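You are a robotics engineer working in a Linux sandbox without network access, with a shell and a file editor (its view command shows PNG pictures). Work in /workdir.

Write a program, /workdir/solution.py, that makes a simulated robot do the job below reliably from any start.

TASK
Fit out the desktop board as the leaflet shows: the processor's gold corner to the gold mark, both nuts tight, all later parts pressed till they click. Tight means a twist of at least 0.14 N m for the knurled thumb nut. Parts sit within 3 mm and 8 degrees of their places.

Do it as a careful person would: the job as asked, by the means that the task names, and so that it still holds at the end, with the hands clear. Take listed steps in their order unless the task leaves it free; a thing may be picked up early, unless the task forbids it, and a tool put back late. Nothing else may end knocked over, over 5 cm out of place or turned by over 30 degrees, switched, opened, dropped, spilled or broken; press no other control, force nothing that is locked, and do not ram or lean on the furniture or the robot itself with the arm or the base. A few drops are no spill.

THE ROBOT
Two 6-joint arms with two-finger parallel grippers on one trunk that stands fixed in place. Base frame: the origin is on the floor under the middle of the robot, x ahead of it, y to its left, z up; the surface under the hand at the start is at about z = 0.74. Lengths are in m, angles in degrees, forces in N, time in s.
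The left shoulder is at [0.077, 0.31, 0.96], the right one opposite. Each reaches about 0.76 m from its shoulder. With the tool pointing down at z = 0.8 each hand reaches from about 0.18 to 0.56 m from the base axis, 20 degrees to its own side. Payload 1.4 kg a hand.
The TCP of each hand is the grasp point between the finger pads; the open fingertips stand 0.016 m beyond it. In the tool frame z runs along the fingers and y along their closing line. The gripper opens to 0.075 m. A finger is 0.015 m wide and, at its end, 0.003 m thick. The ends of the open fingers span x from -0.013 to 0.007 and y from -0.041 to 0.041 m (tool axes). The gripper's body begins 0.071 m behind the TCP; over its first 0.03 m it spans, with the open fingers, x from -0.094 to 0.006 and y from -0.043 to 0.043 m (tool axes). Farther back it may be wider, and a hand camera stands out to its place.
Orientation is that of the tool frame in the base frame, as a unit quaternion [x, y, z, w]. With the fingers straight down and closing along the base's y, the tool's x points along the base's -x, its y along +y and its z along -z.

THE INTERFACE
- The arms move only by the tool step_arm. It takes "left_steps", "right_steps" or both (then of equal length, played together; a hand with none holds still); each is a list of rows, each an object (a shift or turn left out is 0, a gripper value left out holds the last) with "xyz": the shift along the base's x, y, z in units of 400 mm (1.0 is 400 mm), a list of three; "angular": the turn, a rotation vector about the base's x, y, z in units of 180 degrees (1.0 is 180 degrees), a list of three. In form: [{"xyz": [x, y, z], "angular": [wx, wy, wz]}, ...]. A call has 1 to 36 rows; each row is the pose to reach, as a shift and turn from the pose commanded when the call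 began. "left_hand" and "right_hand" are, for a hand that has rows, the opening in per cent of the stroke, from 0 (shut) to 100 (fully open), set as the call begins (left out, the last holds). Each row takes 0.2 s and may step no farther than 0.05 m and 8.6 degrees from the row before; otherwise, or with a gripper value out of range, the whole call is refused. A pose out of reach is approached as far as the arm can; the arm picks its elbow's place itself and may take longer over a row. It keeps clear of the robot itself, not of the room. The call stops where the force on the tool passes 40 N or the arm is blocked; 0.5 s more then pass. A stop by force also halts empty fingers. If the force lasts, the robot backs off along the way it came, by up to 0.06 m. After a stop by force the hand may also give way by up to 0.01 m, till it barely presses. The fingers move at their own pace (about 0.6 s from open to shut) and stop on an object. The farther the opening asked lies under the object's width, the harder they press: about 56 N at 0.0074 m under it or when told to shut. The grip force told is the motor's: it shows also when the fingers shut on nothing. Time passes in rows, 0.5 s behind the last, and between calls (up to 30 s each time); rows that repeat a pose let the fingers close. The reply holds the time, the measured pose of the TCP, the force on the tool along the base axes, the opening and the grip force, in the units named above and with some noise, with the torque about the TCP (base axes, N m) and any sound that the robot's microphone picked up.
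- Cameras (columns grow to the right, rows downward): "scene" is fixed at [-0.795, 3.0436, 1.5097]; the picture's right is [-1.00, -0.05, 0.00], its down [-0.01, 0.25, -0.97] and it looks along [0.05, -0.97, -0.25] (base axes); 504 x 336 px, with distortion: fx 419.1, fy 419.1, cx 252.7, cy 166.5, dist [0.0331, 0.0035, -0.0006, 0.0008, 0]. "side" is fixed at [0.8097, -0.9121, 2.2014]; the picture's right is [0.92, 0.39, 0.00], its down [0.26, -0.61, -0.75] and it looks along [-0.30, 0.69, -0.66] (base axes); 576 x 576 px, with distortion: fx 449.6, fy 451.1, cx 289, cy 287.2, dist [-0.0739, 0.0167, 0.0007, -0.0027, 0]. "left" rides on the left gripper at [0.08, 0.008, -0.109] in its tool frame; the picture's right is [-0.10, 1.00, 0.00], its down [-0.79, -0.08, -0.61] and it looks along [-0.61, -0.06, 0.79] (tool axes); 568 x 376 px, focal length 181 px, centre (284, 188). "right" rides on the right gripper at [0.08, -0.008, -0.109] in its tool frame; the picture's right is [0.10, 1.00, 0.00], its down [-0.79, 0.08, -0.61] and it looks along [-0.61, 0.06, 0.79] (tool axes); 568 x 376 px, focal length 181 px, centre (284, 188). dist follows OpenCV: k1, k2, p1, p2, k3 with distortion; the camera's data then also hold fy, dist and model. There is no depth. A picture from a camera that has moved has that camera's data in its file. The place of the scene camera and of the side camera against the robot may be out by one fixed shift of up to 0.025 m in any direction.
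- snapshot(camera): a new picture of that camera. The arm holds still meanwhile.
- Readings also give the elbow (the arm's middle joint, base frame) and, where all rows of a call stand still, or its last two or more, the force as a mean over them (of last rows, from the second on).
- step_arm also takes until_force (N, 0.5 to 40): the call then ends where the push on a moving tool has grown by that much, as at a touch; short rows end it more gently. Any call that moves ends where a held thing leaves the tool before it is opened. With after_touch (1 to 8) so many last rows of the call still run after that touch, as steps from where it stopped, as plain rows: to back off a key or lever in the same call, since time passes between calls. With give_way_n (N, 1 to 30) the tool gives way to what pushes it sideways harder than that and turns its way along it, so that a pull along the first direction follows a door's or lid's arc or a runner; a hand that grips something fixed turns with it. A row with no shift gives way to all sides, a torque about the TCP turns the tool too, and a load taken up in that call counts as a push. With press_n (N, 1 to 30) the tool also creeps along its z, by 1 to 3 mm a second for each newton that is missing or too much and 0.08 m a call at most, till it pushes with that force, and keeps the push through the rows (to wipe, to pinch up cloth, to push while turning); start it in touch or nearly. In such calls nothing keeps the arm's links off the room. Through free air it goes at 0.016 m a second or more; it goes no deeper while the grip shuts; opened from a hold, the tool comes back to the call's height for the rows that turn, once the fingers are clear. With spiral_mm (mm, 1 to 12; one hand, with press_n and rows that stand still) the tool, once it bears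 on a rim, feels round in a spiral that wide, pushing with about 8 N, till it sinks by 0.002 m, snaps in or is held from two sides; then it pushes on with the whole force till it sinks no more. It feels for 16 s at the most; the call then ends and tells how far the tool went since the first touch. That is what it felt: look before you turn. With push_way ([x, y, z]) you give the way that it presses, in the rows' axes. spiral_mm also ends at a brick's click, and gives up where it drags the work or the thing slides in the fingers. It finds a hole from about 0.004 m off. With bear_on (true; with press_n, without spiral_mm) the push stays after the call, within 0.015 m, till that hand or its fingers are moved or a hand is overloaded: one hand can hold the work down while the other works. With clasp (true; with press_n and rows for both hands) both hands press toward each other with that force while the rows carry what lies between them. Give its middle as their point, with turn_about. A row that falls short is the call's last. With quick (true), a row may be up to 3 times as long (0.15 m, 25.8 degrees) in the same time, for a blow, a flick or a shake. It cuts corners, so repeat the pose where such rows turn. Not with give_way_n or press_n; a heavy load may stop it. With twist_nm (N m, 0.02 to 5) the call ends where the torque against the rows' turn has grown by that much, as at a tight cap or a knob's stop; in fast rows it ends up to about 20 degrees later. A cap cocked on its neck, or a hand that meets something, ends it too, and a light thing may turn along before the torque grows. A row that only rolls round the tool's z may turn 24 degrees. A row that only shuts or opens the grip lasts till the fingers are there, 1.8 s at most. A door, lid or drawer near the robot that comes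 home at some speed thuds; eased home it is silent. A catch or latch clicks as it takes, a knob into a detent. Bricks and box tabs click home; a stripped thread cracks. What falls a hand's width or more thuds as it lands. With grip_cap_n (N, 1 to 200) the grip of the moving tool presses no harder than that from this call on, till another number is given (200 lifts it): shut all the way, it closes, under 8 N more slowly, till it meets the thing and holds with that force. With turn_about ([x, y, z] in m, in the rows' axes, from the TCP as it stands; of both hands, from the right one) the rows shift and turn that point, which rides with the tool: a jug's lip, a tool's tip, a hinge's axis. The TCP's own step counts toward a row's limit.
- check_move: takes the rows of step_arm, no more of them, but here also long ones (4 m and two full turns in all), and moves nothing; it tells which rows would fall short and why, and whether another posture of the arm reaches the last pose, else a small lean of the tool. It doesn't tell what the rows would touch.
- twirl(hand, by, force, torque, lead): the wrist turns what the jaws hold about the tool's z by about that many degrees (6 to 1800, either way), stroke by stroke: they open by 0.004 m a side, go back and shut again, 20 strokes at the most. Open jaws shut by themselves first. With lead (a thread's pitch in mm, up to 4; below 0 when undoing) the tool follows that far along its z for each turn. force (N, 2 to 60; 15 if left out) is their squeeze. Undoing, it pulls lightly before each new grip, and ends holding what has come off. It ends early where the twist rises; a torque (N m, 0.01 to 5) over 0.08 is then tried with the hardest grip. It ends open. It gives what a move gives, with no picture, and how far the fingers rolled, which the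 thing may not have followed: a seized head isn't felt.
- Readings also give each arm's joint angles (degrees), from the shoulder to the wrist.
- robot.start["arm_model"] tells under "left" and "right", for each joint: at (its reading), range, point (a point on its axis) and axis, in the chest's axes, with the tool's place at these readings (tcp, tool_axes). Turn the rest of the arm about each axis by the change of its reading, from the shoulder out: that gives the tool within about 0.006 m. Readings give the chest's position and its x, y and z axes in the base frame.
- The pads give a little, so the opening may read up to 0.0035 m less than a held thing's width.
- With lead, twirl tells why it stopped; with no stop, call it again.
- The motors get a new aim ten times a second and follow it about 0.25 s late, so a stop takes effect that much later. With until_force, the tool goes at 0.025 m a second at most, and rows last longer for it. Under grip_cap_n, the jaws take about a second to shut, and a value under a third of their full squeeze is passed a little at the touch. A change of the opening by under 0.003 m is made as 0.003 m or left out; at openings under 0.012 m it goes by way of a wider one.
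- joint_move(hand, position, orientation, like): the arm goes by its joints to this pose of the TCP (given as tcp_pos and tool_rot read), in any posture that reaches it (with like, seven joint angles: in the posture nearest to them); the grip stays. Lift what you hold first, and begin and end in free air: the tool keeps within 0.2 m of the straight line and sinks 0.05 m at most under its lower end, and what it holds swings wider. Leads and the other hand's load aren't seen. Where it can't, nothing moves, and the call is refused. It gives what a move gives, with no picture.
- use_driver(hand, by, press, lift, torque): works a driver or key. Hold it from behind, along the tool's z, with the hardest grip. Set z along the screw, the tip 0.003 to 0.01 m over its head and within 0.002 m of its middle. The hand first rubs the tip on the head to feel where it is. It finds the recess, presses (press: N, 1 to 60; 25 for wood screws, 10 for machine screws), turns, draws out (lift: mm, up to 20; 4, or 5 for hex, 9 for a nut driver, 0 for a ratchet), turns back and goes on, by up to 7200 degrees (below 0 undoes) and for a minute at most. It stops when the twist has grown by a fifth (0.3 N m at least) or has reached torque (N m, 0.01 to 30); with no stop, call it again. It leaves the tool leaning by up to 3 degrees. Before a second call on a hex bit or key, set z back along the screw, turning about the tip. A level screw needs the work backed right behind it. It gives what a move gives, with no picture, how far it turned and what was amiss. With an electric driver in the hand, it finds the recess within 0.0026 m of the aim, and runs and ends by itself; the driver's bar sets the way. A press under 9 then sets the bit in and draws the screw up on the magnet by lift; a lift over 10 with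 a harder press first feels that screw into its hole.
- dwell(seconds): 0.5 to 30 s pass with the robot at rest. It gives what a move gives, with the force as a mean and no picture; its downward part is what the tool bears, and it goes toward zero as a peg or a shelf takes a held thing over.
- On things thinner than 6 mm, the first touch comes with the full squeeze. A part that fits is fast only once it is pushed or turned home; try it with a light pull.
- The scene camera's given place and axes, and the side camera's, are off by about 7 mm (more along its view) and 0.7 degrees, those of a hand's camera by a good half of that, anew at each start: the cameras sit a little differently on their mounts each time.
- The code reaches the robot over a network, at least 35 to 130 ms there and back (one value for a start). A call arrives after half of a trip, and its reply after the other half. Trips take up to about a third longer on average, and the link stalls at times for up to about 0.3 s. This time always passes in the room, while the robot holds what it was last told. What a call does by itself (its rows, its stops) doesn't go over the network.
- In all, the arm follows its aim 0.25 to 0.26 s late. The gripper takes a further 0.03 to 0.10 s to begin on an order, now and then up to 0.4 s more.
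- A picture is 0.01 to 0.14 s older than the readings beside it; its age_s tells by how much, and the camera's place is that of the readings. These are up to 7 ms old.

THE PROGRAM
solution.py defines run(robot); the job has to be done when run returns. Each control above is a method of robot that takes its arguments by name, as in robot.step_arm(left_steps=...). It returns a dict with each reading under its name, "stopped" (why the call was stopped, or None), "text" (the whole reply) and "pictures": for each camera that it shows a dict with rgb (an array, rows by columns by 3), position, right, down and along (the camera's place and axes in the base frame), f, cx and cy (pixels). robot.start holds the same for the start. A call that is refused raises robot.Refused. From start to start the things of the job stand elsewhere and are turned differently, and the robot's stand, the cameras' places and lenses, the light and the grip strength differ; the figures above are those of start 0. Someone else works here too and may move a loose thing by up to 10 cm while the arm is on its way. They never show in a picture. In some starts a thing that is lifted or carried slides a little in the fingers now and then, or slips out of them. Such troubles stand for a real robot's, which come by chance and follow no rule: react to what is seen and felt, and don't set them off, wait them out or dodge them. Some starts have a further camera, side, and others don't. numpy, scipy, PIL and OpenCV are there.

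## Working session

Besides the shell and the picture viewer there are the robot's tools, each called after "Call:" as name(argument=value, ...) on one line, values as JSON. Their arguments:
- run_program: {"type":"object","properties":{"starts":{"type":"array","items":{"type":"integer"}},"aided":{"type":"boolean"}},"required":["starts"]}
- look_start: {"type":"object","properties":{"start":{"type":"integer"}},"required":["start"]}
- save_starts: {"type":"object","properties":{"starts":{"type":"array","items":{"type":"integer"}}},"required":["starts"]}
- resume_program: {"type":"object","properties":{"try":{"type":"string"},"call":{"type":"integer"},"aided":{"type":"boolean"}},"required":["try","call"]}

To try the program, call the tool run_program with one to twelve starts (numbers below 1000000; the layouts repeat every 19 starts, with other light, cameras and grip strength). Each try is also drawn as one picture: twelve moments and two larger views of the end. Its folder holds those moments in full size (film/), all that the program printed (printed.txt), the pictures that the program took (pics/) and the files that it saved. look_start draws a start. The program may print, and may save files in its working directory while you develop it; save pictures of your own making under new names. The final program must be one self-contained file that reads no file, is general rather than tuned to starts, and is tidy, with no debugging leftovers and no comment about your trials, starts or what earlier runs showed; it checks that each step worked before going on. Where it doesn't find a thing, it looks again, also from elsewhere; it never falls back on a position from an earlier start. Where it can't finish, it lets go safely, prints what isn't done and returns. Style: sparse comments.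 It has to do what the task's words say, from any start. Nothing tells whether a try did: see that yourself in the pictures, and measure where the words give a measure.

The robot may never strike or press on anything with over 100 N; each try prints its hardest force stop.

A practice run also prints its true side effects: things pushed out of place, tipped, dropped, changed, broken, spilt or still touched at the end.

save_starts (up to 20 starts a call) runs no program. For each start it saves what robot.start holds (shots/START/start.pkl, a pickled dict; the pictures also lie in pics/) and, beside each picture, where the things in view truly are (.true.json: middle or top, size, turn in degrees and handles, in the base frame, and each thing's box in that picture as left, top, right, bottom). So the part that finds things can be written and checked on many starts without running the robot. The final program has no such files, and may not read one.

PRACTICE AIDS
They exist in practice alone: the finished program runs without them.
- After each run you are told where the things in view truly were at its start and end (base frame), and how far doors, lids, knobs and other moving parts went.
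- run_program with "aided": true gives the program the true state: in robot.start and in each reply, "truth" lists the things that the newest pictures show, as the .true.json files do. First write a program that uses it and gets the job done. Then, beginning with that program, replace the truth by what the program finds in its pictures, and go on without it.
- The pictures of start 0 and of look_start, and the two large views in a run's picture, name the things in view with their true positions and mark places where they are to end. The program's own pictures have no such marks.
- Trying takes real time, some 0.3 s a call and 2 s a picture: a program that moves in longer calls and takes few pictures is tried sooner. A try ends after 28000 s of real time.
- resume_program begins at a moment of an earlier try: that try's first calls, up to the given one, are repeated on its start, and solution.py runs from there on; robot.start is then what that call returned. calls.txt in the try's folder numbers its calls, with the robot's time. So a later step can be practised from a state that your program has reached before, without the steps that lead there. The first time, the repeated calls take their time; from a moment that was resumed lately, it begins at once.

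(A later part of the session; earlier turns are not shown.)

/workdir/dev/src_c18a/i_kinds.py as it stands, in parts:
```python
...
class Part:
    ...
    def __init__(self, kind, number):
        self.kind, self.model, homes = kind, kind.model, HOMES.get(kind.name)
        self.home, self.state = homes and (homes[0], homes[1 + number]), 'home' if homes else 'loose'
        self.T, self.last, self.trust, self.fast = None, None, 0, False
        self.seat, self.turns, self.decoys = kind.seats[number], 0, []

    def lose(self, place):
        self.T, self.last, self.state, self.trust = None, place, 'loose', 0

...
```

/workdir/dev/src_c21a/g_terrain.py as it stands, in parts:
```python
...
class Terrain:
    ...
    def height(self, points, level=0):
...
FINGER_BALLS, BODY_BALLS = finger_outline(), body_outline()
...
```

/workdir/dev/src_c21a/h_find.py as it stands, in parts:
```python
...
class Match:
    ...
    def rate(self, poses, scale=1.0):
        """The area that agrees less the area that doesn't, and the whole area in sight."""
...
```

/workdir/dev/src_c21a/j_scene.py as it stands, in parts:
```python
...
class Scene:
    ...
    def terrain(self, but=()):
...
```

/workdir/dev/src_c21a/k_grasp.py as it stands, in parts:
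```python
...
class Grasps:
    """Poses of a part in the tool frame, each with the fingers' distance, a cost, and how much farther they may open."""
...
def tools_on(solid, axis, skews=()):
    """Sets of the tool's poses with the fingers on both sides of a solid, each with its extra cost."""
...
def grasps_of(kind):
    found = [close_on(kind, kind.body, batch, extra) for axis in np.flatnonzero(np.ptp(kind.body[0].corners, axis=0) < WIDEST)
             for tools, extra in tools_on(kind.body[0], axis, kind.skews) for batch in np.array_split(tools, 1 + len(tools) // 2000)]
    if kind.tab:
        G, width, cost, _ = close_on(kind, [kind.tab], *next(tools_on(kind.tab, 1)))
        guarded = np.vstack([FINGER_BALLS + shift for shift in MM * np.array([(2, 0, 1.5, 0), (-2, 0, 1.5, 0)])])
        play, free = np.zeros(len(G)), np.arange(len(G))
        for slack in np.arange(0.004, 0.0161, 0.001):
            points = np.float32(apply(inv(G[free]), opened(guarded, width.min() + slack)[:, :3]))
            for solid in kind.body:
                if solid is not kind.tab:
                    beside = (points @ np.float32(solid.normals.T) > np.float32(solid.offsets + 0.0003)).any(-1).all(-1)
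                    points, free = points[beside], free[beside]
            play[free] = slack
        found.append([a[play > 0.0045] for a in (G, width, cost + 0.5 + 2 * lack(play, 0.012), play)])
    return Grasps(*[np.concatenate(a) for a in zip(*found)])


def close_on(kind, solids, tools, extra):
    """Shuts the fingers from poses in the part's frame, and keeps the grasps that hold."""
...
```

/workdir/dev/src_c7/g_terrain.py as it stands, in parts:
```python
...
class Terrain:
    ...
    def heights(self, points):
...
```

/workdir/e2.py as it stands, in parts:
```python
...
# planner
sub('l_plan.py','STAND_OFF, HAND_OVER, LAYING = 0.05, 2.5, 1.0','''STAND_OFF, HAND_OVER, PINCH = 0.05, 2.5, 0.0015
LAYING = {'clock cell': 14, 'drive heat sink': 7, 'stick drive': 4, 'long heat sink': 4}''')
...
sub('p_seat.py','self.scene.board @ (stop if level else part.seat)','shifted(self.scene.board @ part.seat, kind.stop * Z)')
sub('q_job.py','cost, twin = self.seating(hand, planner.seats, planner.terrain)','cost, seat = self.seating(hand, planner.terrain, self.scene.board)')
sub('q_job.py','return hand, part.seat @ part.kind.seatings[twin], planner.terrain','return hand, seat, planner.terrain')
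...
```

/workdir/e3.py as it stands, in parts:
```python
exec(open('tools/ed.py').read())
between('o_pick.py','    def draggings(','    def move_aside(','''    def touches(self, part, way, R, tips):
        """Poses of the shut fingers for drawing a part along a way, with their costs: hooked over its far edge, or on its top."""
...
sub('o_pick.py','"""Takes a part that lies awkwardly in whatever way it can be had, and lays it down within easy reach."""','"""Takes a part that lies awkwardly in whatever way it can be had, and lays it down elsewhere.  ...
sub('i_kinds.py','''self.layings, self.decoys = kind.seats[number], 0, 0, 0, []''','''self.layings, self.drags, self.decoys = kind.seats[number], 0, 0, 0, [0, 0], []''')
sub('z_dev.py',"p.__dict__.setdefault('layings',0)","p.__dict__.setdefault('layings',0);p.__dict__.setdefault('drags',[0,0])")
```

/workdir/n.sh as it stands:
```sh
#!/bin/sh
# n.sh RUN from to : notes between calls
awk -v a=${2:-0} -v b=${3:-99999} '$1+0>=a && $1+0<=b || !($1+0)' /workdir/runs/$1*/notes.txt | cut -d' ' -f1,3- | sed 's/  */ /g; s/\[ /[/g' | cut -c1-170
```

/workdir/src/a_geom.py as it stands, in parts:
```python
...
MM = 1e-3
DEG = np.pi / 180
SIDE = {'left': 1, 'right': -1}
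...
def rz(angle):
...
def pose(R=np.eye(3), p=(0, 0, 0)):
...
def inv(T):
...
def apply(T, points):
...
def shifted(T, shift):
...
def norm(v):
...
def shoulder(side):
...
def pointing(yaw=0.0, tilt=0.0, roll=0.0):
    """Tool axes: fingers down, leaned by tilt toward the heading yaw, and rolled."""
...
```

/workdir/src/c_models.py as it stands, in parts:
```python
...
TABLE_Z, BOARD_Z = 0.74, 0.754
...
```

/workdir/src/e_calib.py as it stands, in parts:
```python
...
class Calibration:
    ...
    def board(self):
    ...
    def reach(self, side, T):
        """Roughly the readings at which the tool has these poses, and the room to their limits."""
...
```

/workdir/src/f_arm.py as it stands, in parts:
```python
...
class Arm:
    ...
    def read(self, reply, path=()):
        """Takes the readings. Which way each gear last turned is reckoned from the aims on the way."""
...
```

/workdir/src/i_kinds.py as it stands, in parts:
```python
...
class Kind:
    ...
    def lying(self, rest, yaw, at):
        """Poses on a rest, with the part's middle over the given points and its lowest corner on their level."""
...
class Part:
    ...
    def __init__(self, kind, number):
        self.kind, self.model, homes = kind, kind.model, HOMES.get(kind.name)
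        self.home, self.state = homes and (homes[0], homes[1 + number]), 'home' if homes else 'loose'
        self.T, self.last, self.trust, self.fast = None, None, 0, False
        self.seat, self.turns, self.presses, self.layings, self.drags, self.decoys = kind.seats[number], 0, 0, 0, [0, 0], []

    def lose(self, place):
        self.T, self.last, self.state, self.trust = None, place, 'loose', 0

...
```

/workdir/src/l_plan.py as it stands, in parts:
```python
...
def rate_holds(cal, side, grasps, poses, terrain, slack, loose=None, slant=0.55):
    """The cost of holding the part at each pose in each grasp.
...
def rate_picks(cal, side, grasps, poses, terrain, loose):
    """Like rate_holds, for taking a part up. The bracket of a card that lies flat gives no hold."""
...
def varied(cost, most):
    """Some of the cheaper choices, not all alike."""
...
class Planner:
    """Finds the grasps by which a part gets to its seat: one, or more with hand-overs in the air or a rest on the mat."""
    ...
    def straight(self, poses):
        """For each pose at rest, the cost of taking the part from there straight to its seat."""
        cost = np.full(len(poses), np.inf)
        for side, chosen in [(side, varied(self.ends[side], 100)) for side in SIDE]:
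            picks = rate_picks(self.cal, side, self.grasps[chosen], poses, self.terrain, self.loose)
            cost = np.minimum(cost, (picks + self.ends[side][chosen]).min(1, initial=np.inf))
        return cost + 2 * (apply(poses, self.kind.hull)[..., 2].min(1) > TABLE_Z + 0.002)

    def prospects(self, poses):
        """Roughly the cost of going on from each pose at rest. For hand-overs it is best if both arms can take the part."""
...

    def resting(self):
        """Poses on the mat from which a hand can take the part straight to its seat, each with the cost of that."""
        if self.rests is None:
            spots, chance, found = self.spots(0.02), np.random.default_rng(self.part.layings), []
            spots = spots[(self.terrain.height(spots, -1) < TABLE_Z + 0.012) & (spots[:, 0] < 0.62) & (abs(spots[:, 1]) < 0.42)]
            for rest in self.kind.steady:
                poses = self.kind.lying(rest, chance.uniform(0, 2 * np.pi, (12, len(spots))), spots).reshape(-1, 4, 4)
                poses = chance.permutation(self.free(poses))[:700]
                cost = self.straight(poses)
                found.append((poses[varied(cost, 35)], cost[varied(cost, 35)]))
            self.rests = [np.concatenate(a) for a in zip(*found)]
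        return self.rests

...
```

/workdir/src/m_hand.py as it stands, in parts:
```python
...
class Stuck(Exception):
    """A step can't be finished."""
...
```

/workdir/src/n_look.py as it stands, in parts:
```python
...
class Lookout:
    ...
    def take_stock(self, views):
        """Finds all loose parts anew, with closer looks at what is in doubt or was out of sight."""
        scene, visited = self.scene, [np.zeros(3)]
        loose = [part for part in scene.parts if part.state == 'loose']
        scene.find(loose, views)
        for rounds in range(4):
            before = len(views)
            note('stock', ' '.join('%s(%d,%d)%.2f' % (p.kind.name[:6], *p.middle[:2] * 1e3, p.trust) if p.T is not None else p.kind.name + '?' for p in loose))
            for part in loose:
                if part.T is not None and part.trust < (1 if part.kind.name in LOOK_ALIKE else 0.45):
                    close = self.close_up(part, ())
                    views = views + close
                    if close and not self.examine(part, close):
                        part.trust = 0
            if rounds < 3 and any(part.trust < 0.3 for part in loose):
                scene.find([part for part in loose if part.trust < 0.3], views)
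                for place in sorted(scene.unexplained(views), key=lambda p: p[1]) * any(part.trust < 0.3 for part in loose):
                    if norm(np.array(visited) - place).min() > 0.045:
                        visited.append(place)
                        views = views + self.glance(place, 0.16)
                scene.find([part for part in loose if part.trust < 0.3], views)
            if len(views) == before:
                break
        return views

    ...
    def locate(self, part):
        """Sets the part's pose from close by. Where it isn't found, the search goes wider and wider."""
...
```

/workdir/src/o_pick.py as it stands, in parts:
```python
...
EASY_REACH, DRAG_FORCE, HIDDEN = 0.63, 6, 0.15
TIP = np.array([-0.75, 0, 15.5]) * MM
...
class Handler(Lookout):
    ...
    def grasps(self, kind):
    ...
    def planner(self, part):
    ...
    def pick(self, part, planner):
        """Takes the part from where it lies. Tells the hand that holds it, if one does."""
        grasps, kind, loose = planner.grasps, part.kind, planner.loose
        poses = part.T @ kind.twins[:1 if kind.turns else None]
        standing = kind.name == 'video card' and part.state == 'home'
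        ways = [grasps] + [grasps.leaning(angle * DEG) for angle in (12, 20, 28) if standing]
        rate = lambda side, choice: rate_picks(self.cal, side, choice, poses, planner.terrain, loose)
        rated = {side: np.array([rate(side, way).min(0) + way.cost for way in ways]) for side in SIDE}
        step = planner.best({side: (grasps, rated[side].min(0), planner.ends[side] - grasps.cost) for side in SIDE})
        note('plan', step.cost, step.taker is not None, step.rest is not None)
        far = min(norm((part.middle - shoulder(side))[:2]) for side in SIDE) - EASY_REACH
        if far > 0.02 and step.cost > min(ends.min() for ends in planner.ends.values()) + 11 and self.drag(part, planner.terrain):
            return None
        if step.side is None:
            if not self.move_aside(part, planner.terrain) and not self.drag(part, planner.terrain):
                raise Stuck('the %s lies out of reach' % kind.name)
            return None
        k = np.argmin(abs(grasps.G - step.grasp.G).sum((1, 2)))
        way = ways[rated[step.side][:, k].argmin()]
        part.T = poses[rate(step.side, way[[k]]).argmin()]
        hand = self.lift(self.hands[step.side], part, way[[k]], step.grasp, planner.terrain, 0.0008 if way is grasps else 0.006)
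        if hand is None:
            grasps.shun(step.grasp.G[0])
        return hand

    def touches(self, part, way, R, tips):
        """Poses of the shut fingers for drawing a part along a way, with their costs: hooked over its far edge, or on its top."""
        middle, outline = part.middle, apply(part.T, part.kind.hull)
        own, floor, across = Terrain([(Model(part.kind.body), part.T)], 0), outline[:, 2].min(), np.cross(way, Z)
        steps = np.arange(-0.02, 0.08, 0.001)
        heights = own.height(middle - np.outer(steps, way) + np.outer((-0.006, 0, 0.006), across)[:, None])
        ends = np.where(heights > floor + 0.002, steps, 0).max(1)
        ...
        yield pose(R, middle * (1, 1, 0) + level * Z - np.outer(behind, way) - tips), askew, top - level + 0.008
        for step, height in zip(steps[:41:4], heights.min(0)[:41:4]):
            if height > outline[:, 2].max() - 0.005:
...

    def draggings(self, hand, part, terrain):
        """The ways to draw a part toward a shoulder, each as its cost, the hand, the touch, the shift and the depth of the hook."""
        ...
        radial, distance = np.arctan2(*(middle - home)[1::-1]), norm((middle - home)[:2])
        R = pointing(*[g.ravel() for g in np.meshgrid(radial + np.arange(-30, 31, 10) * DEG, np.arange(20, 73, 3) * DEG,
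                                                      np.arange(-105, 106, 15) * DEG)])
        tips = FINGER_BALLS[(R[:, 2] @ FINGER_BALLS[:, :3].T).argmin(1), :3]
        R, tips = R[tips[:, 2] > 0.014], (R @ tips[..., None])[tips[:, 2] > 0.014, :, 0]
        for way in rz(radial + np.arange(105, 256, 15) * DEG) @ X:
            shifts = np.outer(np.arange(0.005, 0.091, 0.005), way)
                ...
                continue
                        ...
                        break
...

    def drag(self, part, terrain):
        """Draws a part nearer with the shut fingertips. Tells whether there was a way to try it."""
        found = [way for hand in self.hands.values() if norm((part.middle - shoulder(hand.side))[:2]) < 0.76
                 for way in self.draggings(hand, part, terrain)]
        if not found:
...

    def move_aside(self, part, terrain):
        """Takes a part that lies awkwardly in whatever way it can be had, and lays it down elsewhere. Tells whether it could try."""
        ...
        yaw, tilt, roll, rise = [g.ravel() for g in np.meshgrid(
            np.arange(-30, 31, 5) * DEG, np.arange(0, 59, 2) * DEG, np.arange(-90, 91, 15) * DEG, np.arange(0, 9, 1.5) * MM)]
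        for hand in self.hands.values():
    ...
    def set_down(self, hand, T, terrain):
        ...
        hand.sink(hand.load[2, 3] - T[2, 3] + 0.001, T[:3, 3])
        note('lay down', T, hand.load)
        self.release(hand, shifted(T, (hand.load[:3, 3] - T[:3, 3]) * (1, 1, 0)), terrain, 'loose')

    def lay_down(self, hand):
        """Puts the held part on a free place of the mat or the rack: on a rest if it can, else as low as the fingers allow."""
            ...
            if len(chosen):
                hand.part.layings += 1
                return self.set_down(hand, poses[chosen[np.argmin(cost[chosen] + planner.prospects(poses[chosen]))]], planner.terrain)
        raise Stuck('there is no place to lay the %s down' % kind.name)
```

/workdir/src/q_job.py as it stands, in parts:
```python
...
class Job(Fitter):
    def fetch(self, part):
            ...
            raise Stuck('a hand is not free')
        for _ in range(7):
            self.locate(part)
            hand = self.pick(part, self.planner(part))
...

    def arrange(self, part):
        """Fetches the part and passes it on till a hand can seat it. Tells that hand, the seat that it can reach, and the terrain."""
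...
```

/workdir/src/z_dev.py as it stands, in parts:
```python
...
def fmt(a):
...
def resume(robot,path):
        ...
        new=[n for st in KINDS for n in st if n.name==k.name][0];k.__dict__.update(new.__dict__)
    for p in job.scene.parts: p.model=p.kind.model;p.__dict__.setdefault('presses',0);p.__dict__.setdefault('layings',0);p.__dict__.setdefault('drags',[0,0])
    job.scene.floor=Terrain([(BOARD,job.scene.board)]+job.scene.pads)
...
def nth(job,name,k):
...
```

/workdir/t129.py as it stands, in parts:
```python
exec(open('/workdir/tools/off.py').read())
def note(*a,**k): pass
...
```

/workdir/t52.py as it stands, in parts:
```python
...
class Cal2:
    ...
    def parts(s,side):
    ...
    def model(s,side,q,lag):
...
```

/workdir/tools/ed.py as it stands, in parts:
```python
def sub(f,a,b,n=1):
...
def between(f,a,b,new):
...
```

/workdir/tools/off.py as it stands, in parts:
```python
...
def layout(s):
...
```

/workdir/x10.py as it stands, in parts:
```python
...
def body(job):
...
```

View /workdir/v/a.png

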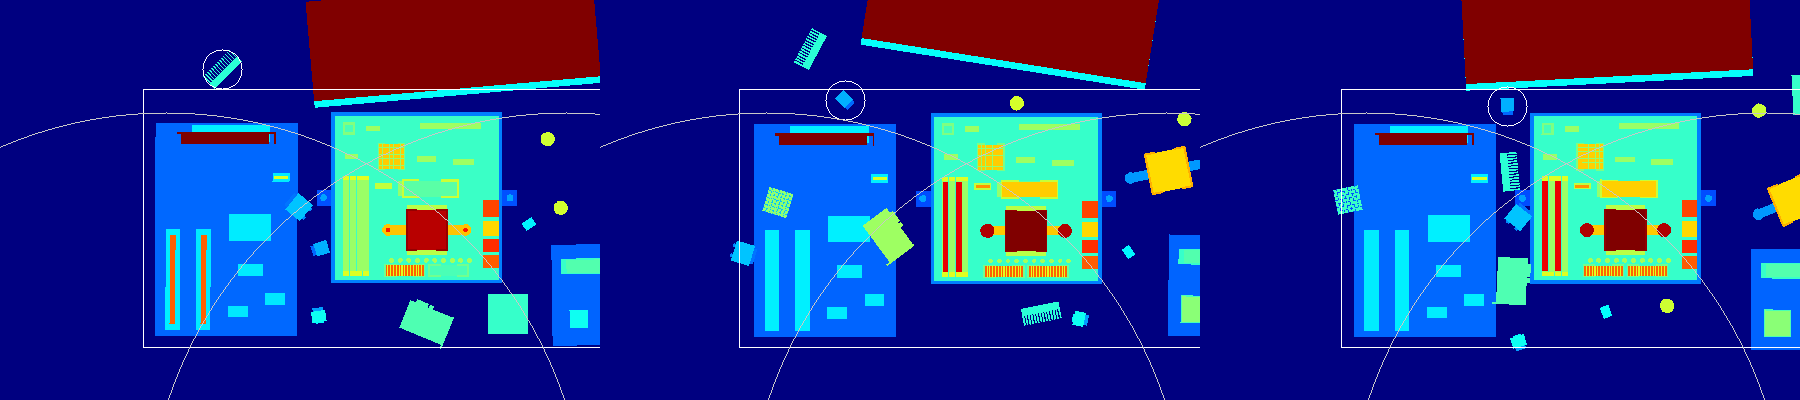

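```bash
cd /workdir && cat > e4.py <<'EOF'
exec(open('tools/ed.py').read())
between('o_pick.py','        R = pointing(*[g.ravel() for g in np.meshgrid(radial','        tips = FINGER_BALLS','''        yaw, tilt, roll = np.random.default_rng(0).uniform((-65, 15, -110), (65, 75, 110), (9000, 3)).T * DEG
        R = pointing(radial + yaw, tilt, roll)
        R = R[self.cal.reach(hand.side, pose(R, middle - R @ TIP + 0.012 * (home - middle) / distance))[1] > 0][:2500]
''')
sub('o_pick.py','''        for way in rz(radial + np.arange(105, 256, 15) * DEG) @ X:''','''        for way in (rz(radial + np.arange(105, 256, 15) * DEG) @ X)[:len(R)]:''')
sub('o_pick.py','zip(steps[:41:4], heights.min(0)[:41:4])','zip(steps[:41:5], heights.min(0)[:41:5])')
sub('o_pick.py','np.arange(-30, 31, 5) * DEG, np.arange(0, 59, 2) * DEG','np.arange(-63, 64, 7) * DEG, np.arange(0, 59, 2) * DEG')
EOF
python3 e4.py; cat > t143.py <<'EOF'
exec(open('/workdir/tools/off.py').read())
def note(*a,**k): pass
CASES={0:'thum0 squa',1:'fan star secu',3:'buzz squa',6:'squa',7:'fan thum1',8:'secu',9:'fan',11:'fan secu vide',12:'star',13:'secu',15:'thum0 long1 secu',16:'star',17:'long1 star thum1',18:'cool long1 secu'}
for s in eval(sys.argv[1]):
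    if s not in CASES: continue
    job=layout(s);job.grasps=grasps_cached
    for part in job.scene.parts:
        k=[p for p in job.scene.parts if p.kind is part.kind].index(part)
        if part.T is not None and any(c in (part.kind.name[:4],part.kind.name[:4]+str(k)) for c in CASES[s].split()):
            out=[];t=time.time();at=part.middle
            def lift(hand,p,e,g,a,over=0): out.append('PICK' if over<.01 else 'ASIDE');raise Done
            def drag(p,terrain):
                f=[w for h in job.hands.values() if norm((p.middle-shoulder(h.side))[:2])<.76 for w in job.draggings(h,p,terrain)]
                if not f: out.append('nodrag');return False
                c,h,g,sh,d=min(f,key=lambda w:w[0]);out.append('%s(%d,%d)'%('hook' if d else 'top',*sh[:2]*1e3));p.T=shifted(p.T,sh*.9);return True
            job.lift=lift;job.drag=drag
            b=Planner.best
            def best(s_,st):
                r=b(s_,st);out.append('%.0f'%r.cost);return r
            Planner.best=best
            try:
                for _ in range(4): job.pick(part,job.planner(part))
            except Done: pass
            except Stuck: out.append('STUCK')
            Planner.best=b
            print(s,part.kind.name[:6],(at[:2]*1e3).round(),' '.join(out),'%.0fs'%(time.time()-t),flush=True)
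        part.T=job.scene.board@part.seat;part.state='seated'
EOF
(python3 t143.py "range(0,12)" > o1.txt 2>&1 & python3 t143.py "range(12,19)" > o2.txt 2>&1; wait); cat o1.txt o2.txt
```

```text
0 thumb  [736. -17.] inf hook(-11,-93) 3 PICK 20s
0 square [711. 306.] 19 hook(-18,-5) inf nodrag STUCK 29s
1 fan [ 744. -362.] inf hook(-72,-60) 3 PICK 35s
1 securi [430. 127.] 26 PICK 2s
1 start  [701.  90.] inf hook(-43,-22) 30 PICK 12s
3 square [650. 302.] 10 PICK 5s
3 buzzer [ 732. -489.] inf hook(-80,47) inf inf ASIDE 6s
6 square [656. 242.] inf ASIDE 1s
7 thumb  [ 696. -414.] 18 PICK 5s
7 fan [ 732. -417.] inf hook(-72,60) 2 PICK 37s
8 securi [728. 314.] inf hook(-33,54) inf ASIDE 16s
9 fan [ 801. -341.] inf top(-80,-40) 3 PICK 14s
11 fan [ 790. -340.] inf top(-89,4) 2 PICK 16s
11 securi [709. 127.] inf hook(-68,0) inf inf ASIDE 5s
11 video  [701. 264.] 21 PICK 3s
12 start  [688. 121.] 21 nodrag PICK 3s
13 securi [701.  88.] inf hook(-12,14) inf top(1,-29) inf hook(-33,-6) inf ASIDE 28s
15 thumb  [706. -77.] inf hook(6,-93) 2 PICK 6s
15 long h [790. 229.] inf top(-33,72) inf top(-49,0) 6 PICK 33s
15 securi [710. 184.] inf nodrag nodrag STUCK 23s
16 start  [699. 248.] inf ASIDE 1s
17 thumb  [ 676. -516.] 21 nodrag PICK 10s
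17 long h [704. -54.] inf nodrag ASIDE 1s
17 start  [675.  65.] inf hook(-58,6) 15 PICK 16s
18 cooler [ 771. -468.] inf top(-47,44) 2 PICK 15s
18 long h [752. 214.] inf top(-11,84) inf top(-34,0) inf nodrag ASIDE 34s
18 securi [486.  68.] inf inf ASIDE 2s
```

```bash
cd /workdir && cat > e5.py <<'EOF'
exec(open('tools/ed.py').read())
between('o_pick.py','    def draggings(','    def drag(self','''    def slides(self, part, planner, home):
        """Free shifts of a part on the table, each with roughly the cost of going on from where it ends."""
        middle, outline, found = part.middle, apply(part.T, part.kind.hull), []
        for way in rz(np.arctan2(*(middle - home)[1::-1]) + np.arange(90, 271, 15) * DEG) @ X:
            shifts = np.outer(np.arange(0.005, 0.091, 0.005), way)
            free = planner.terrain.height(outline + shifts[:, None], 3).max(1) < outline[:, 2].min() + 0.003
            aside = abs(apply(inv(self.scene.board), outline + shifts[:, None])[..., 1] - self.scene.mat[:, 1].mean()).max(1)
            shifts = shifts[np.cumprod(free & (aside <= max(aside[0], np.ptp(self.scene.mat[:, 1]) / 2 - 0.005))) > 0][:1:-4]
            if len(shifts):
                cost = planner.prospects(shifted(part.T, shifts)) + 60 * np.maximum(norm((middle + shifts - home)[:, :2]) - EASY_REACH + 0.03, 0)
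                found.append((cost.min(), shifts[np.argmin(cost + 15 * norm(shifts))]))
        return found

    def draggings(self, hand, part, planner, most):
        """The ways to draw a part to a better place, each as its cost, the hand, the touch, the shift and the depth of the hook."""
        middle, home = part.middle, shoulder(hand.side)
        yaw, tilt, roll = np.random.default_rng(0).uniform((-65, 15, -110), (65, 75, 110), (9000, 3)).T * DEG
        R = pointing(np.arctan2(*(middle - home)[1::-1]) + yaw, tilt, roll)
        R = R[self.cal.reach(hand.side, pose(R, middle - R @ TIP + 0.02 * (home - middle)))[1] > 0][:2000]
        tips = FINGER_BALLS[(R[:, 2] @ FINGER_BALLS[:, :3].T).argmin(1), :3]
        R, tips = R[tips[:, 2] > 0.014], (R @ tips[..., None])[tips[:, 2] > 0.014, :, 0]
        now = planner.prospects(part.T[None])[0] + 60 * max(norm((middle - home)[:2]) - EASY_REACH + 0.03, 0)
        for after, shift in self.slides(part, planner, home) if len(R) else ():
            way = shift / norm(shift)
            for tools, cost, depth in self.touches(part, way, R, tips) if after < min(most, now - 0.6) else ():
                touches = Grasps(inv(tools) @ part.T, np.zeros(len(R)), cost + after + 4 * part.drags[bool(depth)], np.zeros(len(R)))
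                for share in (0, 1, 0.5):
                    T = shifted(part.T, share * shift + 0.001 * Z)[None]
                    touches.cost = touches.cost + rate_holds(self.cal, hand.side, touches, T, planner.terrain, 0, planner.loose, 1)[0] / 2
                    touches = touches[np.argsort(touches.cost)[:np.isfinite(touches.cost).sum()][:200]]
                    if not len(touches):
                        break
                else:
                    yield touches.cost[0], hand, touches[[0]], shift + 0.004 * way * bool(depth), depth

''')
sub('o_pick.py','''    def drag(self, part, terrain):
        """Draws a part nearer with the shut fingertips. Tells whether there was a way to try it."""
        found = [way for hand in self.hands.values() if norm((part.middle - shoulder(hand.side))[:2]) < 0.76
                 for way in self.draggings(hand, part, terrain)]''','''    def drag(self, part, planner, most=np.inf):
        """Draws a part with the shut fingertips to where the rest costs less than most. Tells whether there was a way to try it."""
        found = [way for hand in self.hands.values() for way in self.draggings(hand, part, planner, most)]''')
between('o_pick.py','        if far > 0.02 and step.cost','        k = np.argmin(abs(grasps.G','''        if far > 0.02 and step.cost > min(ends.min() for ends in planner.ends.values()) + 9 and self.drag(part, planner, step.cost - 7):
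            return None
        if step.side is None:
            if not self.move_aside(part, planner.terrain) and (far > 0.02 or not self.drag(part, planner)):
                raise Stuck('the %s lies out of reach' % kind.name)
            return None
''')
s=open('t143.py').read()
s=s.replace("def drag(p,terrain):","def drag(p,pl,most=np.inf):").replace("if norm((p.middle-shoulder(h.side))[:2])<.76 for w in job.draggings(h,p,terrain)","for w in job.draggings(h,p,pl,most)")
s=s.replace("CASES={0:'thum0 squa',1:'fan star secu',3:'buzz squa',6:'squa',7:'fan thum1',8:'secu',9:'fan',11:'fan secu vide',12:'star',13:'secu',15:'thum0 long1 secu',16:'star',17:'long1 star thum1',18:'cool long1 secu'}","CASES={0:'squa',1:'star',3:'buzz',8:'secu',9:'fan',12:'star',13:'secu',15:'long1 secu',17:'long1 star',18:'long1'}")
open('t143.py','w').write(s)
EOF
python3 e5.py; cat > t144.py <<'EOF'
exec(open('/workdir/tools/off.py').read())
def note(*a,**k): pass
for s in (1,2,16):
    job=layout(s);job.grasps=grasps_cached
    for part in job.scene.parts[:-1]: part.T=job.scene.board@part.seat;part.state='seated'
    p=job.scene.parts[-1];p.state='loose';pl=job.planner(p)
    if s==1: print(p.model.low*1e3,p.model.high*1e3,np.unique((pl.grasps.width*1e3).round(),return_counts=True),{k:np.unique((pl.grasps.width[np.isfinite(e)]*1e3).round(),return_counts=True) for k,e in pl.ends.items()})
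    for rest,yaw,at in (('front',0,(.5,-.33)),('back',1,(.5,-.3)),('front',2,(.6,.25)),('back',0,(.6,.25)),('front',3.1,(.6,.25))):
        p.T=p.kind.lying(rest,yaw,np.array([*at,.74+.006*(at[1]>0)]));t=time.time()
        st={side:(pl.grasps,rate_picks(job.cal,side,pl.grasps,p.T[None],pl.terrain,pl.loose)[0]+pl.grasps.cost,pl.ends[side]-pl.grasps.cost) for side in SIDE}
        r=pl.best(st);print(s,rest,yaw,at,[np.isfinite(v[1]).sum() for v in st.values()],r.side,'%.1f'%r.cost,r.grasp and r.grasp.width,r.taker and r.taker.width,r.rest is not None,'%.0fs'%(time.time()-t))
EOF
(python3 t143.py "range(0,19)" > o1.txt 2>&1 & python3 t144.py > o2.txt 2>&1; wait); cat o1.txt o2.txt; grep -A8 "^def video_card" src/c_models.py
```

```text
0 square [711. 306.] 19 nodrag PICK 4s
1 start  [701.  90.] inf hook(1,33) inf inf top(-33,-8) inf ASIDE 21s
3 buzzer [ 732. -489.] inf hook(-80,47) inf inf ASIDE 8s
8 securi [728. 314.] inf hook(-33,54) inf ASIDE 15s
9 fan [ 801. -341.] inf top(-80,-40) 3 PICK 18s
12 start  [688. 121.] 21 nodrag PICK 1s
13 securi [701.  88.] inf hook(-12,14) inf top(1,-29) inf hook(-33,-6) inf ASIDE 25s
15 long h [790. 229.] inf top(-73,52) 13 nodrag PICK 17s
15 securi [710. 184.] inf nodrag STUCK 10s
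17 long h [704. -54.] inf nodrag ASIDE 1s
17 start  [675.  65.] inf hook(-58,6) 15 PICK 13s
18 long h [752. 214.] inf top(-34,82) inf hook(-16,-9) inf ASIDE 22s
[-16.  -66.6   0. ] [ 1.  80.4 70. ] (array([ 1.,  2., 16., 17., 62., 66., 67.], dtype=float32), array([1060,   22, 1796, 3044,  383,  374,    5])) {'left': (array([], dtype=float32), array([], dtype=int64)), 'right': (array([1.], dtype=float32), array([52]))}
1 front 0 (0.5, -0.33) [np.int64(0), np.int64(235)] right 11.7 [0.07] [0.02] False 1s
1 back 1 (0.5, -0.3) [np.int64(0), np.int64(0)] None inf None None False 0s
1 front 2 (0.6, 0.25) [np.int64(59), np.int64(0)] left 5.8 [0.07] [0.] False 0s
1 back 0 (0.6, 0.25) [np.int64(0), np.int64(0)] None inf None None False 0s
1 front 3.1 (0.6, 0.25) [np.int64(0), np.int64(0)] None inf None None False 0s
2 front 0 (0.5, -0.33) [np.int64(0), np.int64(256)] right 11.1 [0.07] [0.02] False 1s
2 back 1 (0.5, -0.3) [np.int64(0), np.int64(0)] None inf None None False 0s
2 front 2 (0.6, 0.25) [np.int64(59), np.int64(0)] left 5.9 [0.07] [0.] False 0s
2 back 0 (0.6, 0.25) [np.int64(0), np.int64(0)] None inf None None False 0s
2 front 3.1 (0.6, 0.25) [np.int64(0), np.int64(0)] None inf None None False 0s
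16 front 0 (0.5, -0.33) [np.int64(0), np.int64(267)] right 10.5 [0.07] [0.02] False 1s
16 back 1 (0.5, -0.3) [np.int64(0), np.int64(0)] None inf None None False 0s
16 front 2 (0.6, 0.25) [np.int64(68), np.int64(0)] left 5.8 [0.07] [0.] False 0s
16 back 0 (0.6, 0.25) [np.int64(0), np.int64(0)] None inf None None False 0s
16 front 3.1 (0.6, 0.25) [np.int64(0), np.int64(0)] None inf None None False 0s
def video_card():
    solids = [box(2, (-65.5, 80.4), (5, 66.5), (60, 64, 64)), box((-15.5, -1), (-56, 74.5), (6.5, 63.3), BLACK),
              box((-16, 1), (-66.6, -65.4), (4.5, 70), SILVER), box((-12.3, -3.5), (-49, 68.5), (30, 63.6), (95, 180, 120), hard=False),
              box(2, (-42.4, -26), (0, 5), GOLD), box(2, (-22.5, 42.4), (0, 5), GOLD)]
    return solids + [disc((y, 34), 16, (-15.7, -2), (75, 125, 85), 0, False) for y in (-22.5, 43.5)]


FINGER = ((14.6, -7, 0.05, 2.7), (-12.2, -30.5, 0.85, 7.5), (-54, -67.6, 3.5, 24.7), (-62, -75, 3.8, 25))
```

```bash
cd /workdir && cat > e6.py <<'EOF'
exec(open('tools/ed.py').read())
sub('k_grasp.py','''    if kind.tab:
''','''    if kind.tab:
        found.append(close_on(kind, kind.body, *next(tools_on(kind.body[1], 2))))
''')
between('q_job.py','        for _ in range(7):\n            self.locate','    def arrange(','''        if part.fetches and part.T is not None:
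            self.make_room(part)
        part.fetches += 1
        for _ in range(7):
            self.locate(part)
            hand = self.pick(part, self.planner(part))
            if hand:
                part.fetches = 0
                return hand
        part.decoys.append(part.middle)
        part.lose(part.middle)
        raise Stuck('the %s could not be picked up' % part.kind.name)

    def make_room(self, part):
        """Lays the video card down elsewhere if it stands between the hands and a part."""
        for card in self.scene.parts:
            if card.kind.name == 'video card' and card.state == 'home' and part.state == 'loose':
                if norm(card.middle - part.middle) < 0.17 and part.middle[0] > card.middle[0] - 0.02:
                    self.lay_down(self.arrange(card)[0])

''')
between('i_kinds.py','        self.seat, self.turns, self.presses','    def lose(','''        self.seat, self.turns, self.decoys = kind.seats[number], 0, []
        self.presses, self.layings, self.fetches, self.drags = 0, 0, 0, [0, 0]

''')
sub('z_dev.py',"p.__dict__.setdefault('drags',[0,0])","p.__dict__.setdefault('drags',[0,0]);p.__dict__.setdefault('fetches',0)")
EOF
python3 e6.py; sed -i 's/for s in (1,2,16)/for s in (1,)/' t144.py; python3 t144.py; grep -A6 "^def network_card" src/c_models.py; python3 tools/sum.py 047 | cut -c1-420
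```

```text
[-16.  -66.6   0. ] [ 1.  80.4 70. ] (array([ 1.,  2., 16., 17., 57., 59., 62., 64., 66., 67.], dtype=float32), array([1060,   22, 1796, 3044,  785,    1,  987,    1, 1095,   27])) {'left': (array([], dtype=float32), array([], dtype=int64)), 'right': (array([1.], dtype=float32), array([52]))}
1 front 0 (0.5, -0.33) [np.int64(0), np.int64(516)] right 11.3 [0.07] [0.02] False 1s
1 back 1 (0.5, -0.3) [np.int64(0), np.int64(197)] right 10.2 [0.06] [0.02] False 0s
1 front 2 (0.6, 0.25) [np.int64(210), np.int64(0)] left 5.8 [0.07] [0.] False 0s
1 back 0 (0.6, 0.25) [np.int64(0), np.int64(0)] None inf None None False 0s
1 front 3.1 (0.6, 0.25) [np.int64(0), np.int64(0)] None inf None None False 0s
def network_card():
    return [box(2, (-46, 22), (5, 48), GREEN), box(2, (-13, -7.4), (0, 5), GOLD), box(2, (-4.2, 13), (0, 5), GOLD),
            box((-15, 1), (-47, -45.8), (4.5, 54), SILVER), box((-15, -1), (-45.8, -30), (6, 20), SILVER),
            box((-13, -1), (-3, 15), (8, 26), BLACK)]


def video_card():
processor: 88@47+27 Psk | 90@46+30 Psk | 92@46+33 Psk | 94@46+25 Psk | 96@47+34 Psk | 98@52+38 Psk
socket frame: 88@74+33 Psk | 90@76+41 Psk | 92@79+32 Psk | 94@71+31 Psk | 96@81+33 Psk | 98@90+28 Psk
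cooler: 88@107+31 Psk | 90@117+32 Psk | 92@111+36 Psk | 94@102+95 i!DriDriDPs<SLIP>rrPsk | 96@114+32 Psk | 98@118+28 Psk
fan: 88@138+31 Psk | 90@149+36 Psk | 92@147+35 Psk | 94@197+266 PsHsk##n#3p#3pPPsk#nk#n#3p#3pPPs FAILL | 96@146+46 iDPsk | 98@146+34 Psk
square heat sink: 88@169+27 Psk | 90@185+75 PPsk##n#p | 92@182+32 Psk# | 94@463+108 PsLP7sLPsk# | 96@192+59 PsLPsk# | 98@180+234 PsLPsk##nk##nk##nk##n!LPsk
long heat sink: 88@196+75 PsLPPsHsk | 88@271+60 PsHsk | 90@260+118 PsHsk3nknp | 90@378+110 iDriDriDriDriDriDri!i!i! FAIL | 92@214+137 Psk#nk#nk#nk#nk | 92@351+44 PsHsk | 94@571+67 PsHsk#nk | 94@638+155 iDiDrriDr4S4rr TIME | 96@251+266 Psk#nk#nk#nk#nk#nk#nk#nk#nk#n FAILL | 96@517+40 PsHsk | 98@414+70 PsLPsknp | 98@484+53 PsLPsk#
clock cell: 88@331+74 Ps!LPPsk | 90@488+53 PsPsk | 92@395+35 Psk | 96@557+260 PsPPsHsH3!LPsk##n#4p#4pPsk##n#3 FAIL | 98@537+34 Ps
stick drive: 88@405+52 Pskp | 90@541+42 Pskp | 92@430+46 Pskp | 98@571+38 Pskp
drive heat sink: 88@457+46 Psk | 90@583+37 Psk | 92@476+163 PsLPr5S3rSSPsk | 98@609+0 !3 FAIL
memory stick: 88@503+33 Psk | 88@536+30 Psk# | 89@48+31 Psk | 89@79+33 Psk | 90@620+41 Psk# | 90@661+31 Ps | 91@47+25 Psk | 91@72+22 Ps | 92@639+112 Psk#n#3p#3pPsk | 92@751+33 Psk | 93@47+36 Psk | 93@83+29 Psk | 95@53+27 Psk | 95@80+37 Psk | 97@47+29 Psk | 97@76+38 Psk | 98@609+29 Psk | 98@638+47 Psk#
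security module: 88@566+75 P3sHsk##np | 89@112+260 iDiPsLiPiPsLiPsLiPsLiPsL!r3SSrSSiPsLiPsLiPsLiPsLiP#s FAIL | 90@692+47 PsHsk | 91@94+9 i!i!i! FAIL | 93@112+96 PsHs!LPs!LPsH!L FAIL | 95@117+62 PsHsHsk# | 97@114+60 PP!PsHsk | 98@685+37 Psk#
buzzer: 88@641+61 PsLPsk# | 89@372+255 PsLrPsLP7!r8Pi!PsPsrriPiPiPri! FAIL | 91@103+159 PsLr12!rrSSPsk# | 93@208+228 PsLP7!r11i!r12! FAIL | 95@179+212 r5PsLr5PsLPsk5##np | 97@174+147 PsLPsLPsLPsknk##nk##np | 98@722+68 PsLPrPsLPs TIME
start button: 89@627+54 PsHsk | 91@262+48 PsHHsk | 93@436+80 iDrPsHsHsk | 95@391+51 PsHsHsk | 97@321+42 PsHsk
wireless module: 89@681+57 PsHsHsHsH TIME | 91@310+32 PsHs | 93@516+49 PsHs | 95@442+90 PPsHsHsHsHsHs!9 FAILL | 97@363+35 PsHs
network card: 91@342+54 PsHsk | 93@565+50 PsHsk | 95@532+43 PsHsk | 97@398+67 PsHsk
video card: 91@396+76 Ps!LPsLiPsLiP#sLi!iPsLi! FAIL | 93@615+82 PsLiPsLi!PsLiPsLi!i! FAIL | 95@575+154 PsHsk#n!LiPsLiPsLiPsLiPsLi!i! FAIL | 97@465+107 PsHsk#nk#n#p
```

```bash
cd /workdir && f(){ ./n.sh $1 $2 $3 | grep -v " board \| arrive\| sink \| again\| dot \| line up\| watch\| push" | sed 's/((.*))//' | cut -c1-150; echo; }; f 047_start97 174 275; f 047_start98 722 790 | head -30
```

```text
174 saved after_security_module cpu 89 rss 559
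174 ===== buzzer 0
177 examine buzzer  at[308 -58 746] z[0.9 -0.43 -0.02] y[-0.43 -0.9 -0.02] E?
177 plan 6.02 False True
177 pick buzzer left at[316 -59 758] z[-0.01 0.02 -1. ] y[0.9 -0.43 -0.02] 16.0mm 32.0mm 12.3mm
185 shut 15.0mm [16.]mm 57
187 in hand 1.03/0.88/0.9 [-1.4 0. -0.4 -0. 0.3 0. ]
187 next [inf] 5.45 False True
189 lay down at[509 335 751] z[-0.25 0.97 0. ] y[0.97 0.25 0. ] at[504 336 750] z[-0.25 0.97 0.01] y[0.97 0.25 -0.03]
194 examine buzzer  at[504 338 751] z[-0.27 0.96 -0.01] y[0.96 0.27 -0.03] E?
194 plan 9.02 False True
194 pick buzzer left at[499 345 763] z[-0.02 -0.02 -1. ] y[-0.27 0.96 -0.01] 16.0mm 32.0mm 12.3mm
201 shut 15.0mm [16.]mm 58
203 in hand 0.67/0.97/0.9 [0. -0. 0.2 -0. -0.3 0.1]
203 next [inf] 8.39 False True
205 lay down at[549 335 751] z[-0.2 0.98 0. ] y[0.98 0.2 0. ] at[544 334 749] z[-0.19 0.98 0. ] y[0.98 0.19 -0.03]
210 examine buzzer  at[545 335 751] z[-0.19 0.98 -0.02] y[0.98 0.19 -0. ] E?
210 plan 12.40 False True
210 pick buzzer left at[541 342 763] z[0.25 0.03 -0.97] y[-0.19 0.98 -0.02] 16.0mm 27.2mm 12.6mm
220 shut 15.4mm [16.]mm 57
222 in hand 0.55/0.96/1.0 [-0.9 0.1 -0.4 0. 0.1 0. ]
222 next [inf] 11.59 False True
224 lay down at[530 315 751] z[-0.3 0.95 0. ] y[0.95 0.3 0. ] at[526 316 751] z[-0.3 0.95 0.01] y[0.95 0.3 -0.02]
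229 examine buzzer  at[521 329 750] z[0.31 -0.95 0.02] y[-0.95 -0.31 0. ] E?
229 plan 5.43 False False
229 pick buzzer left at[520 331 761] z[0.19 -0.56 -0.81] y[-0.95 -0.31 0. ] 11.9mm 27.9mm 15.6mm
238 shut 10.9mm [11.9]mm 57
240 in hand 0.89/0.92/0.9 [-1.1 -0.1 -0.4 0. 0.1 -0. ]
240 next [4.47] 4.47 False False
244 in hand 0.56/0.76/0.9 [0.6 0.5 -3.5 0.2 -0.4 0.4]
244 in hand 0.56/0.76/0.9 [0.6 0.5 -3.5 0.2 -0.4 0.4]
248 in hand 0.70/0.93/1.0 [-0.3 0. -1.9 0. 0. 0.1]
248 in hand 0.70/0.93/1.0 [-0.3 0. -1.9 0. 0. 0.1]
251 in hand 0.60/0.91/0.9 [-1.3 -0. -0.4 -0.1 0.1 0.1]
251 in hand 0.60/0.91/0.9 [-1.3 -0. -0.4 -0.1 0.1 0.1]
254 in hand 0.71/0.92/1.0 [-0.9 0.2 -1.1 0. -0.2 0.2]
254 in hand 0.71/0.92/1.0 [-0.9 0.2 -1.1 0. -0.2 0.2]
258 in hand 0.61/0.94/0.7 [-0.6 0.2 -1. 0.1 0.2 0.1]
258 in hand 0.61/0.94/0.7 [-0.6 0.2 -1. 0.1 0.2 0.1]
258 peck -0.9mm [-0.2 0.3 0.5 0.3 -0.4 -0.3] 0.8mm E?
260 !! heard: snap
261 !! heard: pop
263 in hand 0.52/0.95/0.6 [-1.1 0.2 -0.6 0. -0. 0.1]
263 in hand 0.52/0.95/0.6 [-1.1 0.2 -0.6 0. -0. 0.1]
263 no click None [1.7 -1.9 0.7 -0.6 -1.8 -1.2] 0.7mm E?
267 in hand 0.67/0.94/1.0 [-0.9 0.2 -1.3 0.1 -0.2 0.1]
267 in hand 0.67/0.94/1.0 [-0.9 0.2 -1.3 0.1 -0.2 0.1]
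271 in hand 0.59/0.97/0.7 [-0.6 0.2 -1.2 0. 0.1 0.2]
271 in hand 0.59/0.97/0.7 [-0.6 0.2 -1.2 0. 0.1 0.2]
271 peck -0.3mm [-0.2 0.1 0.7 0.2 -0.8 -0.3] 0.9mm E?
273 !! stopped in row 6 (left hand): the arm was blocked (hand on something outside)

722 saved after_security_module cpu 267 rss 382
722 ===== buzzer 0
725 examine buzzer  at[270 -352 746] z[0.49 -0.87 -0.01] y[-0.87 -0.49 0.02] E?
725 plan 12.64 False True
725 pick buzzer right at[280 -356 760] z[-0.1 -0.04 -0.99] y[-0.49 0.87 0.01] 16.0mm 24.0mm 20.0mm
730 shut 15.0mm [16.]mm 60
732 in hand 0.84/0.81/0.9! [-2. 0.6 2.7 1.1 1.6 1.8]
732 next [inf] 8.03 False True
734 lay down at[380 131 751] z[0.88 0.48 0. ] y[0.48 -0.88 0. ] at[374 131 756] z[0.88 0.48 -0.01] y[0.48 -0.88 0. ]
739 examine buzzer  at[372 132 751] z[0.83 0.56 -0.02] y[0.56 -0.83 -0.03] E?
739 plan 5.59 False False
739 pick buzzer left at[388 142 761] z[-0.5 -0.31 -0.81] y[-0.56 0.83 0.03] 11.9mm 19.9mm 16.0mm
744 examine buzzer () () ()
744 examine thumb nut () () ()
746 examine buzzer () () ()
746 examine thumb nut () () ()
746 refind at[415 147 751] z[-0.97 -0.24 0. ] y[-0.24 0.97 0. ]
749 examine buzzer  at[400 144 751] z[0.97 0.25 -0.02] y[0.25 -0.97 0.01] E?
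749 plan 9.06 False True
749 pick buzzer left at[407 149 763] z[-0.01 -0.02 -1. ] y[0.97 0.25 -0.02] 16.0mm 32.0mm 12.3mm
753 shut 15.0mm [16.]mm 60
755 in hand 0.87/0.88/0.9 [-0.5 0. -0.1 -0. 0.3 0. ]
755 next [inf] 8.47 False True
757 lay down at[507 307 751] z[-0.02 1. 0. ] y[1. 0.02 0. ] at[501 307 750] z[-0.03 1. 0. ] y[1. 0.03 -0.03]
762 examine buzzer  at[496 308 751] z[-0.04 1. 0.01] y[1. 0.04 -0.02] E?
762 plan 4.65 False False
762 pick buzzer left at[496 329 761] z[0.01 -0.64 -0.77] y[-1. -0.04 0.02] 11.9mm 27.9mm 15.6mm
779 shut 10.7mm [11.9]mm 60
781 in hand 0.97/0.87/0.8 [0.6 -0.1 0.2 -0.1 -0. 0. ]
781 next [1.46] 1.46 False False
```

```bash
cd /workdir && for r in 88 89 91 93 95 97 98; do echo -n "$r: "; grep -E "^[0-9]+ [0-9]+s (dot|lay down|examine buzz|plan)" runs/047_start$r*/notes.txt | awk '/examine buzz/{on=1} on' | head -22 | awk '{if($3=="dot") printf "%s:%s(%s %s/%s) ",$1,$4,$5,$6,$7; else if($3=="lay") printf "L "; else if($3=="plan") printf "[%s] ",$4}'; echo; done
```

```text
88: 47:-1(0.63 86/22) [2.41] [2.16] [0.21] [0.40] [1.55] [4.90] L [2.28] [4.45] [4.46] [1.02] L [0.80] [0.80] [6.69] [1.34] [0.28] [0.65] [11.04] [14.52] 
89: 48:1(0.63 71/15.48) [0.47] [0.78] [inf] [inf] L [inf] [inf] L [inf] L [inf] L [inf] L 265:-1(0.62 87/14.55) 309:1(0.69 63/13.68) 
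91: 47:-1(0.65 73/13.77) [0.41] [0.65] [inf] [inf] [inf] 106:-1(0.63 78/15.27) [6.26] L 
93: 47:1(0.54 94/17.84) [0.47] [0.75] [11.74] L [22] L [21] L 211:-1(0.55 93/22) [6.32] L 224:1(0.61 129/22) [4.97] 238:-1(0.64 126/22) [4.88] 252:1(0.64 88/21) 
95: [0.27] [0.47] [17.05] [7.43] 220:-1(0.81 27/24) L 
97: 47:-1(0.60 23/18.95) [0.26] [0.47] [10.55] [14.55] [14.69] 177:-1(0.56 25/19.05) [6.02] L 194:1(0.63 125/39) [9.02] L 210:-1(0.56 29/23) [12.40] L 229:-1(0.57 114/32) 
98: [2.36] [1.78] [0.20] [1.47] [4.10] L [1.88] L [1.73] [2.99] L [0.42] [4.28] L [2.65] [1.31] [6.43] [0.36] 
```

```bash
cd /workdir && cat > e7.py <<'EOF'
exec(open('tools/ed.py').read())
sub('l_plan.py','''                cost = self.straight(poses)
                found.append((poses[varied(cost, 35)], cost[varied(cost, 35)]))
''','''                poses = poses[varied(self.straight(poses), 40)]
                found.append((poses, self.roughly(self.straight, poses)))
''')
sub('l_plan.py','''    def resting(self):''','''    def roughly(self, rate, poses):
        """The cost of some poses, allowing for a part that comes to lie a little off."""
        cost = rate(poses)
        shaken = [rate(pose(rz(yaw * DEG) @ poses[:, :3, :3], poses[:, :3, 3] + np.array([x, y, 0]) * MM))
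                  for x, y, yaw in ((5, 0, 7), (-5, 0, 7), (0, 5, -7), (0, -5, -7))]
        return (cost + np.minimum(shaken, cost + 8).sum(0)) / 5

    def resting(self):''')
sub('l_plan.py','[..., 2].min(1) > TABLE_Z + 0.002)','[..., 2].min(-1) > TABLE_Z + 0.002)')
sub('o_pick.py','''                hand.part.layings += 1
                return self.set_down(hand, poses[chosen[np.argmin(cost[chosen] + planner.prospects(poses[chosen]))]], planner.terrain)''',
'''                chosen = chosen[np.argsort(cost[chosen] + planner.prospects(poses[chosen]))[:20]]
                best = chosen[np.argmin(cost[chosen] + planner.roughly(planner.prospects, poses[chosen]))]
                return self.set_down(hand, poses[best], planner.terrain)''')
sub('o_pick.py','''        note('lay down', T, hand.load)
''','''        note('lay down', T, hand.load)
        hand.part.layings += 1
''')
sub('q_job.py','''                part.layings += 1
''','')
EOF
python3 e7.py; cat > t145.py <<'EOF'
exec(open('/workdir/tools/off.py').read())
for s,name in ((13,'security module'),(3,'buzzer'),(18,'security module'),(1,'start button'),(0,'video card')):
    job=layout(s);job.grasps=grasps_cached;p=nth(job,name,0)
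    for part in job.scene.parts[:job.scene.parts.index(p) if s else 7]: part.T=job.scene.board@part.seat;part.state='seated'
    def sd(hand,T,terrain):
        p.T=T;p.state='loose';hand.part=None;print('   laid',fmt(T));job.pick(p,job.planner(p))
    def lift(hand,p,e,g,a,over=0):
        print('   lift',hand.side,over)
        if over<.01: raise Done
        hand.part=p;hand.grasp=g;hand.opening=g.width[0];p.state='held';return hand
    job.set_down=sd;job.lift=lift;t=time.time();print(s,name)
    try:
        if s:
            p.T=shifted(p.T,(.62-norm((p.middle-shoulder('left' if p.middle[1]>0 else 'right'))[:2]))*X);job.move_aside(p,job.scene.terrain([p]))
        else:
            pl=job.planner(p);h=job.hands['right'];g=pl.grasps[[pl.ends['right'].argmin()]];h.part=p;h.grasp=g;h.opening=g.width[0];p.state='held';job.lay_down(h)
    except Done: pass
    except Stuck as e: print(e)
    print('   %.0fs'%(time.time()-t))
EOF
python3 t145.py; ./mk.sh x16.py
```

```text
Shell command timed out.
Tool interaction exceeded 880.0 seconds.
```

```bash

```

```text
(no output)
```

```bash
cd /workdir; pkill -f t145.py; free -m | head -2; grep -c roughly src/l_plan.py src/o_pick.py; ls -t /tmp/bash_jobs.$UID/ | head -3; for j in $(ls -t /tmp/bash_jobs.$UID/ | head -3); do tail -5 /tmp/bash_jobs.$UID/$j/stdout | cut -c1-200; done
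```

```text
               total        used        free      shared  buff/cache   available
Mem:            3984         243        3830          13          69        3740
src/l_plan.py:2
src/o_pick.py:2
539ea3f45993
6a5471ebc107
Mem:            3984         243        3830          13          69        3740
src/l_plan.py:2
src/o_pick.py:2
539ea3f45993
6a5471ebc107
```

```bash
cd /workdir && (ulimit -v 3000000; timeout 100 python3 -u t145.py 2>&1 | head -40 | cut -c1-200)
```

```text
13 security module
   lift left 0.012
   laid at[344   2 744] z[-0.5  -0.87  0.  ] y[-0.87  0.5   0.  ]
plan 21 True False
   lift right 0.0008
   2s
3 buzzer
   lift right 0.012
   laid at[341 -53 746] z[-0.5  -0.87  0.  ] y[-0.87  0.5   0.  ]
plan 14.14 True False
   lift right 0.0008
   7s
18 security module
   lift left 0.012
   laid at[350 -12 744] z[-1.  0.  0.] y[0. 1. 0.]
plan inf False False
   lift right 0.012
   laid at[350  13 744] z[-1.  0.  0.] y[0. 1. 0.]
plan inf False False
   lift right 0.012
   laid at[375  12 744] z[-1.  0.  0.] y[0. 1. 0.]
plan inf False False
   lift left 0.012
   laid at[373 118 748] z[-0.87 -0.5   0.  ] y[-0.5   0.87  0.  ]
plan inf False False
   lift left 0.012
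   laid at[373 118 748] z[-0.87 -0.5   0.  ] y[-0.5   0.87  0.  ]
plan inf False False
   lift left 0.012
   laid at[373 118 748] z[-0.87 -0.5   0.  ] y[-0.5   0.87  0.  ]
plan inf False False
   lift left 0.012
   laid at[373 118 748] z[-0.87 -0.5   0.  ] y[-0.5   0.87  0.  ]
plan inf False False
   lift left 0.012
   laid at[373 118 748] z[-0.87 -0.5   0.  ] y[-0.5   0.87  0.  ]
plan inf False False
   lift left 0.012
   laid at[373 118 748] z[-0.87 -0.5   0.  ] y[-0.5   0.87  0.  ]
plan inf False False
```

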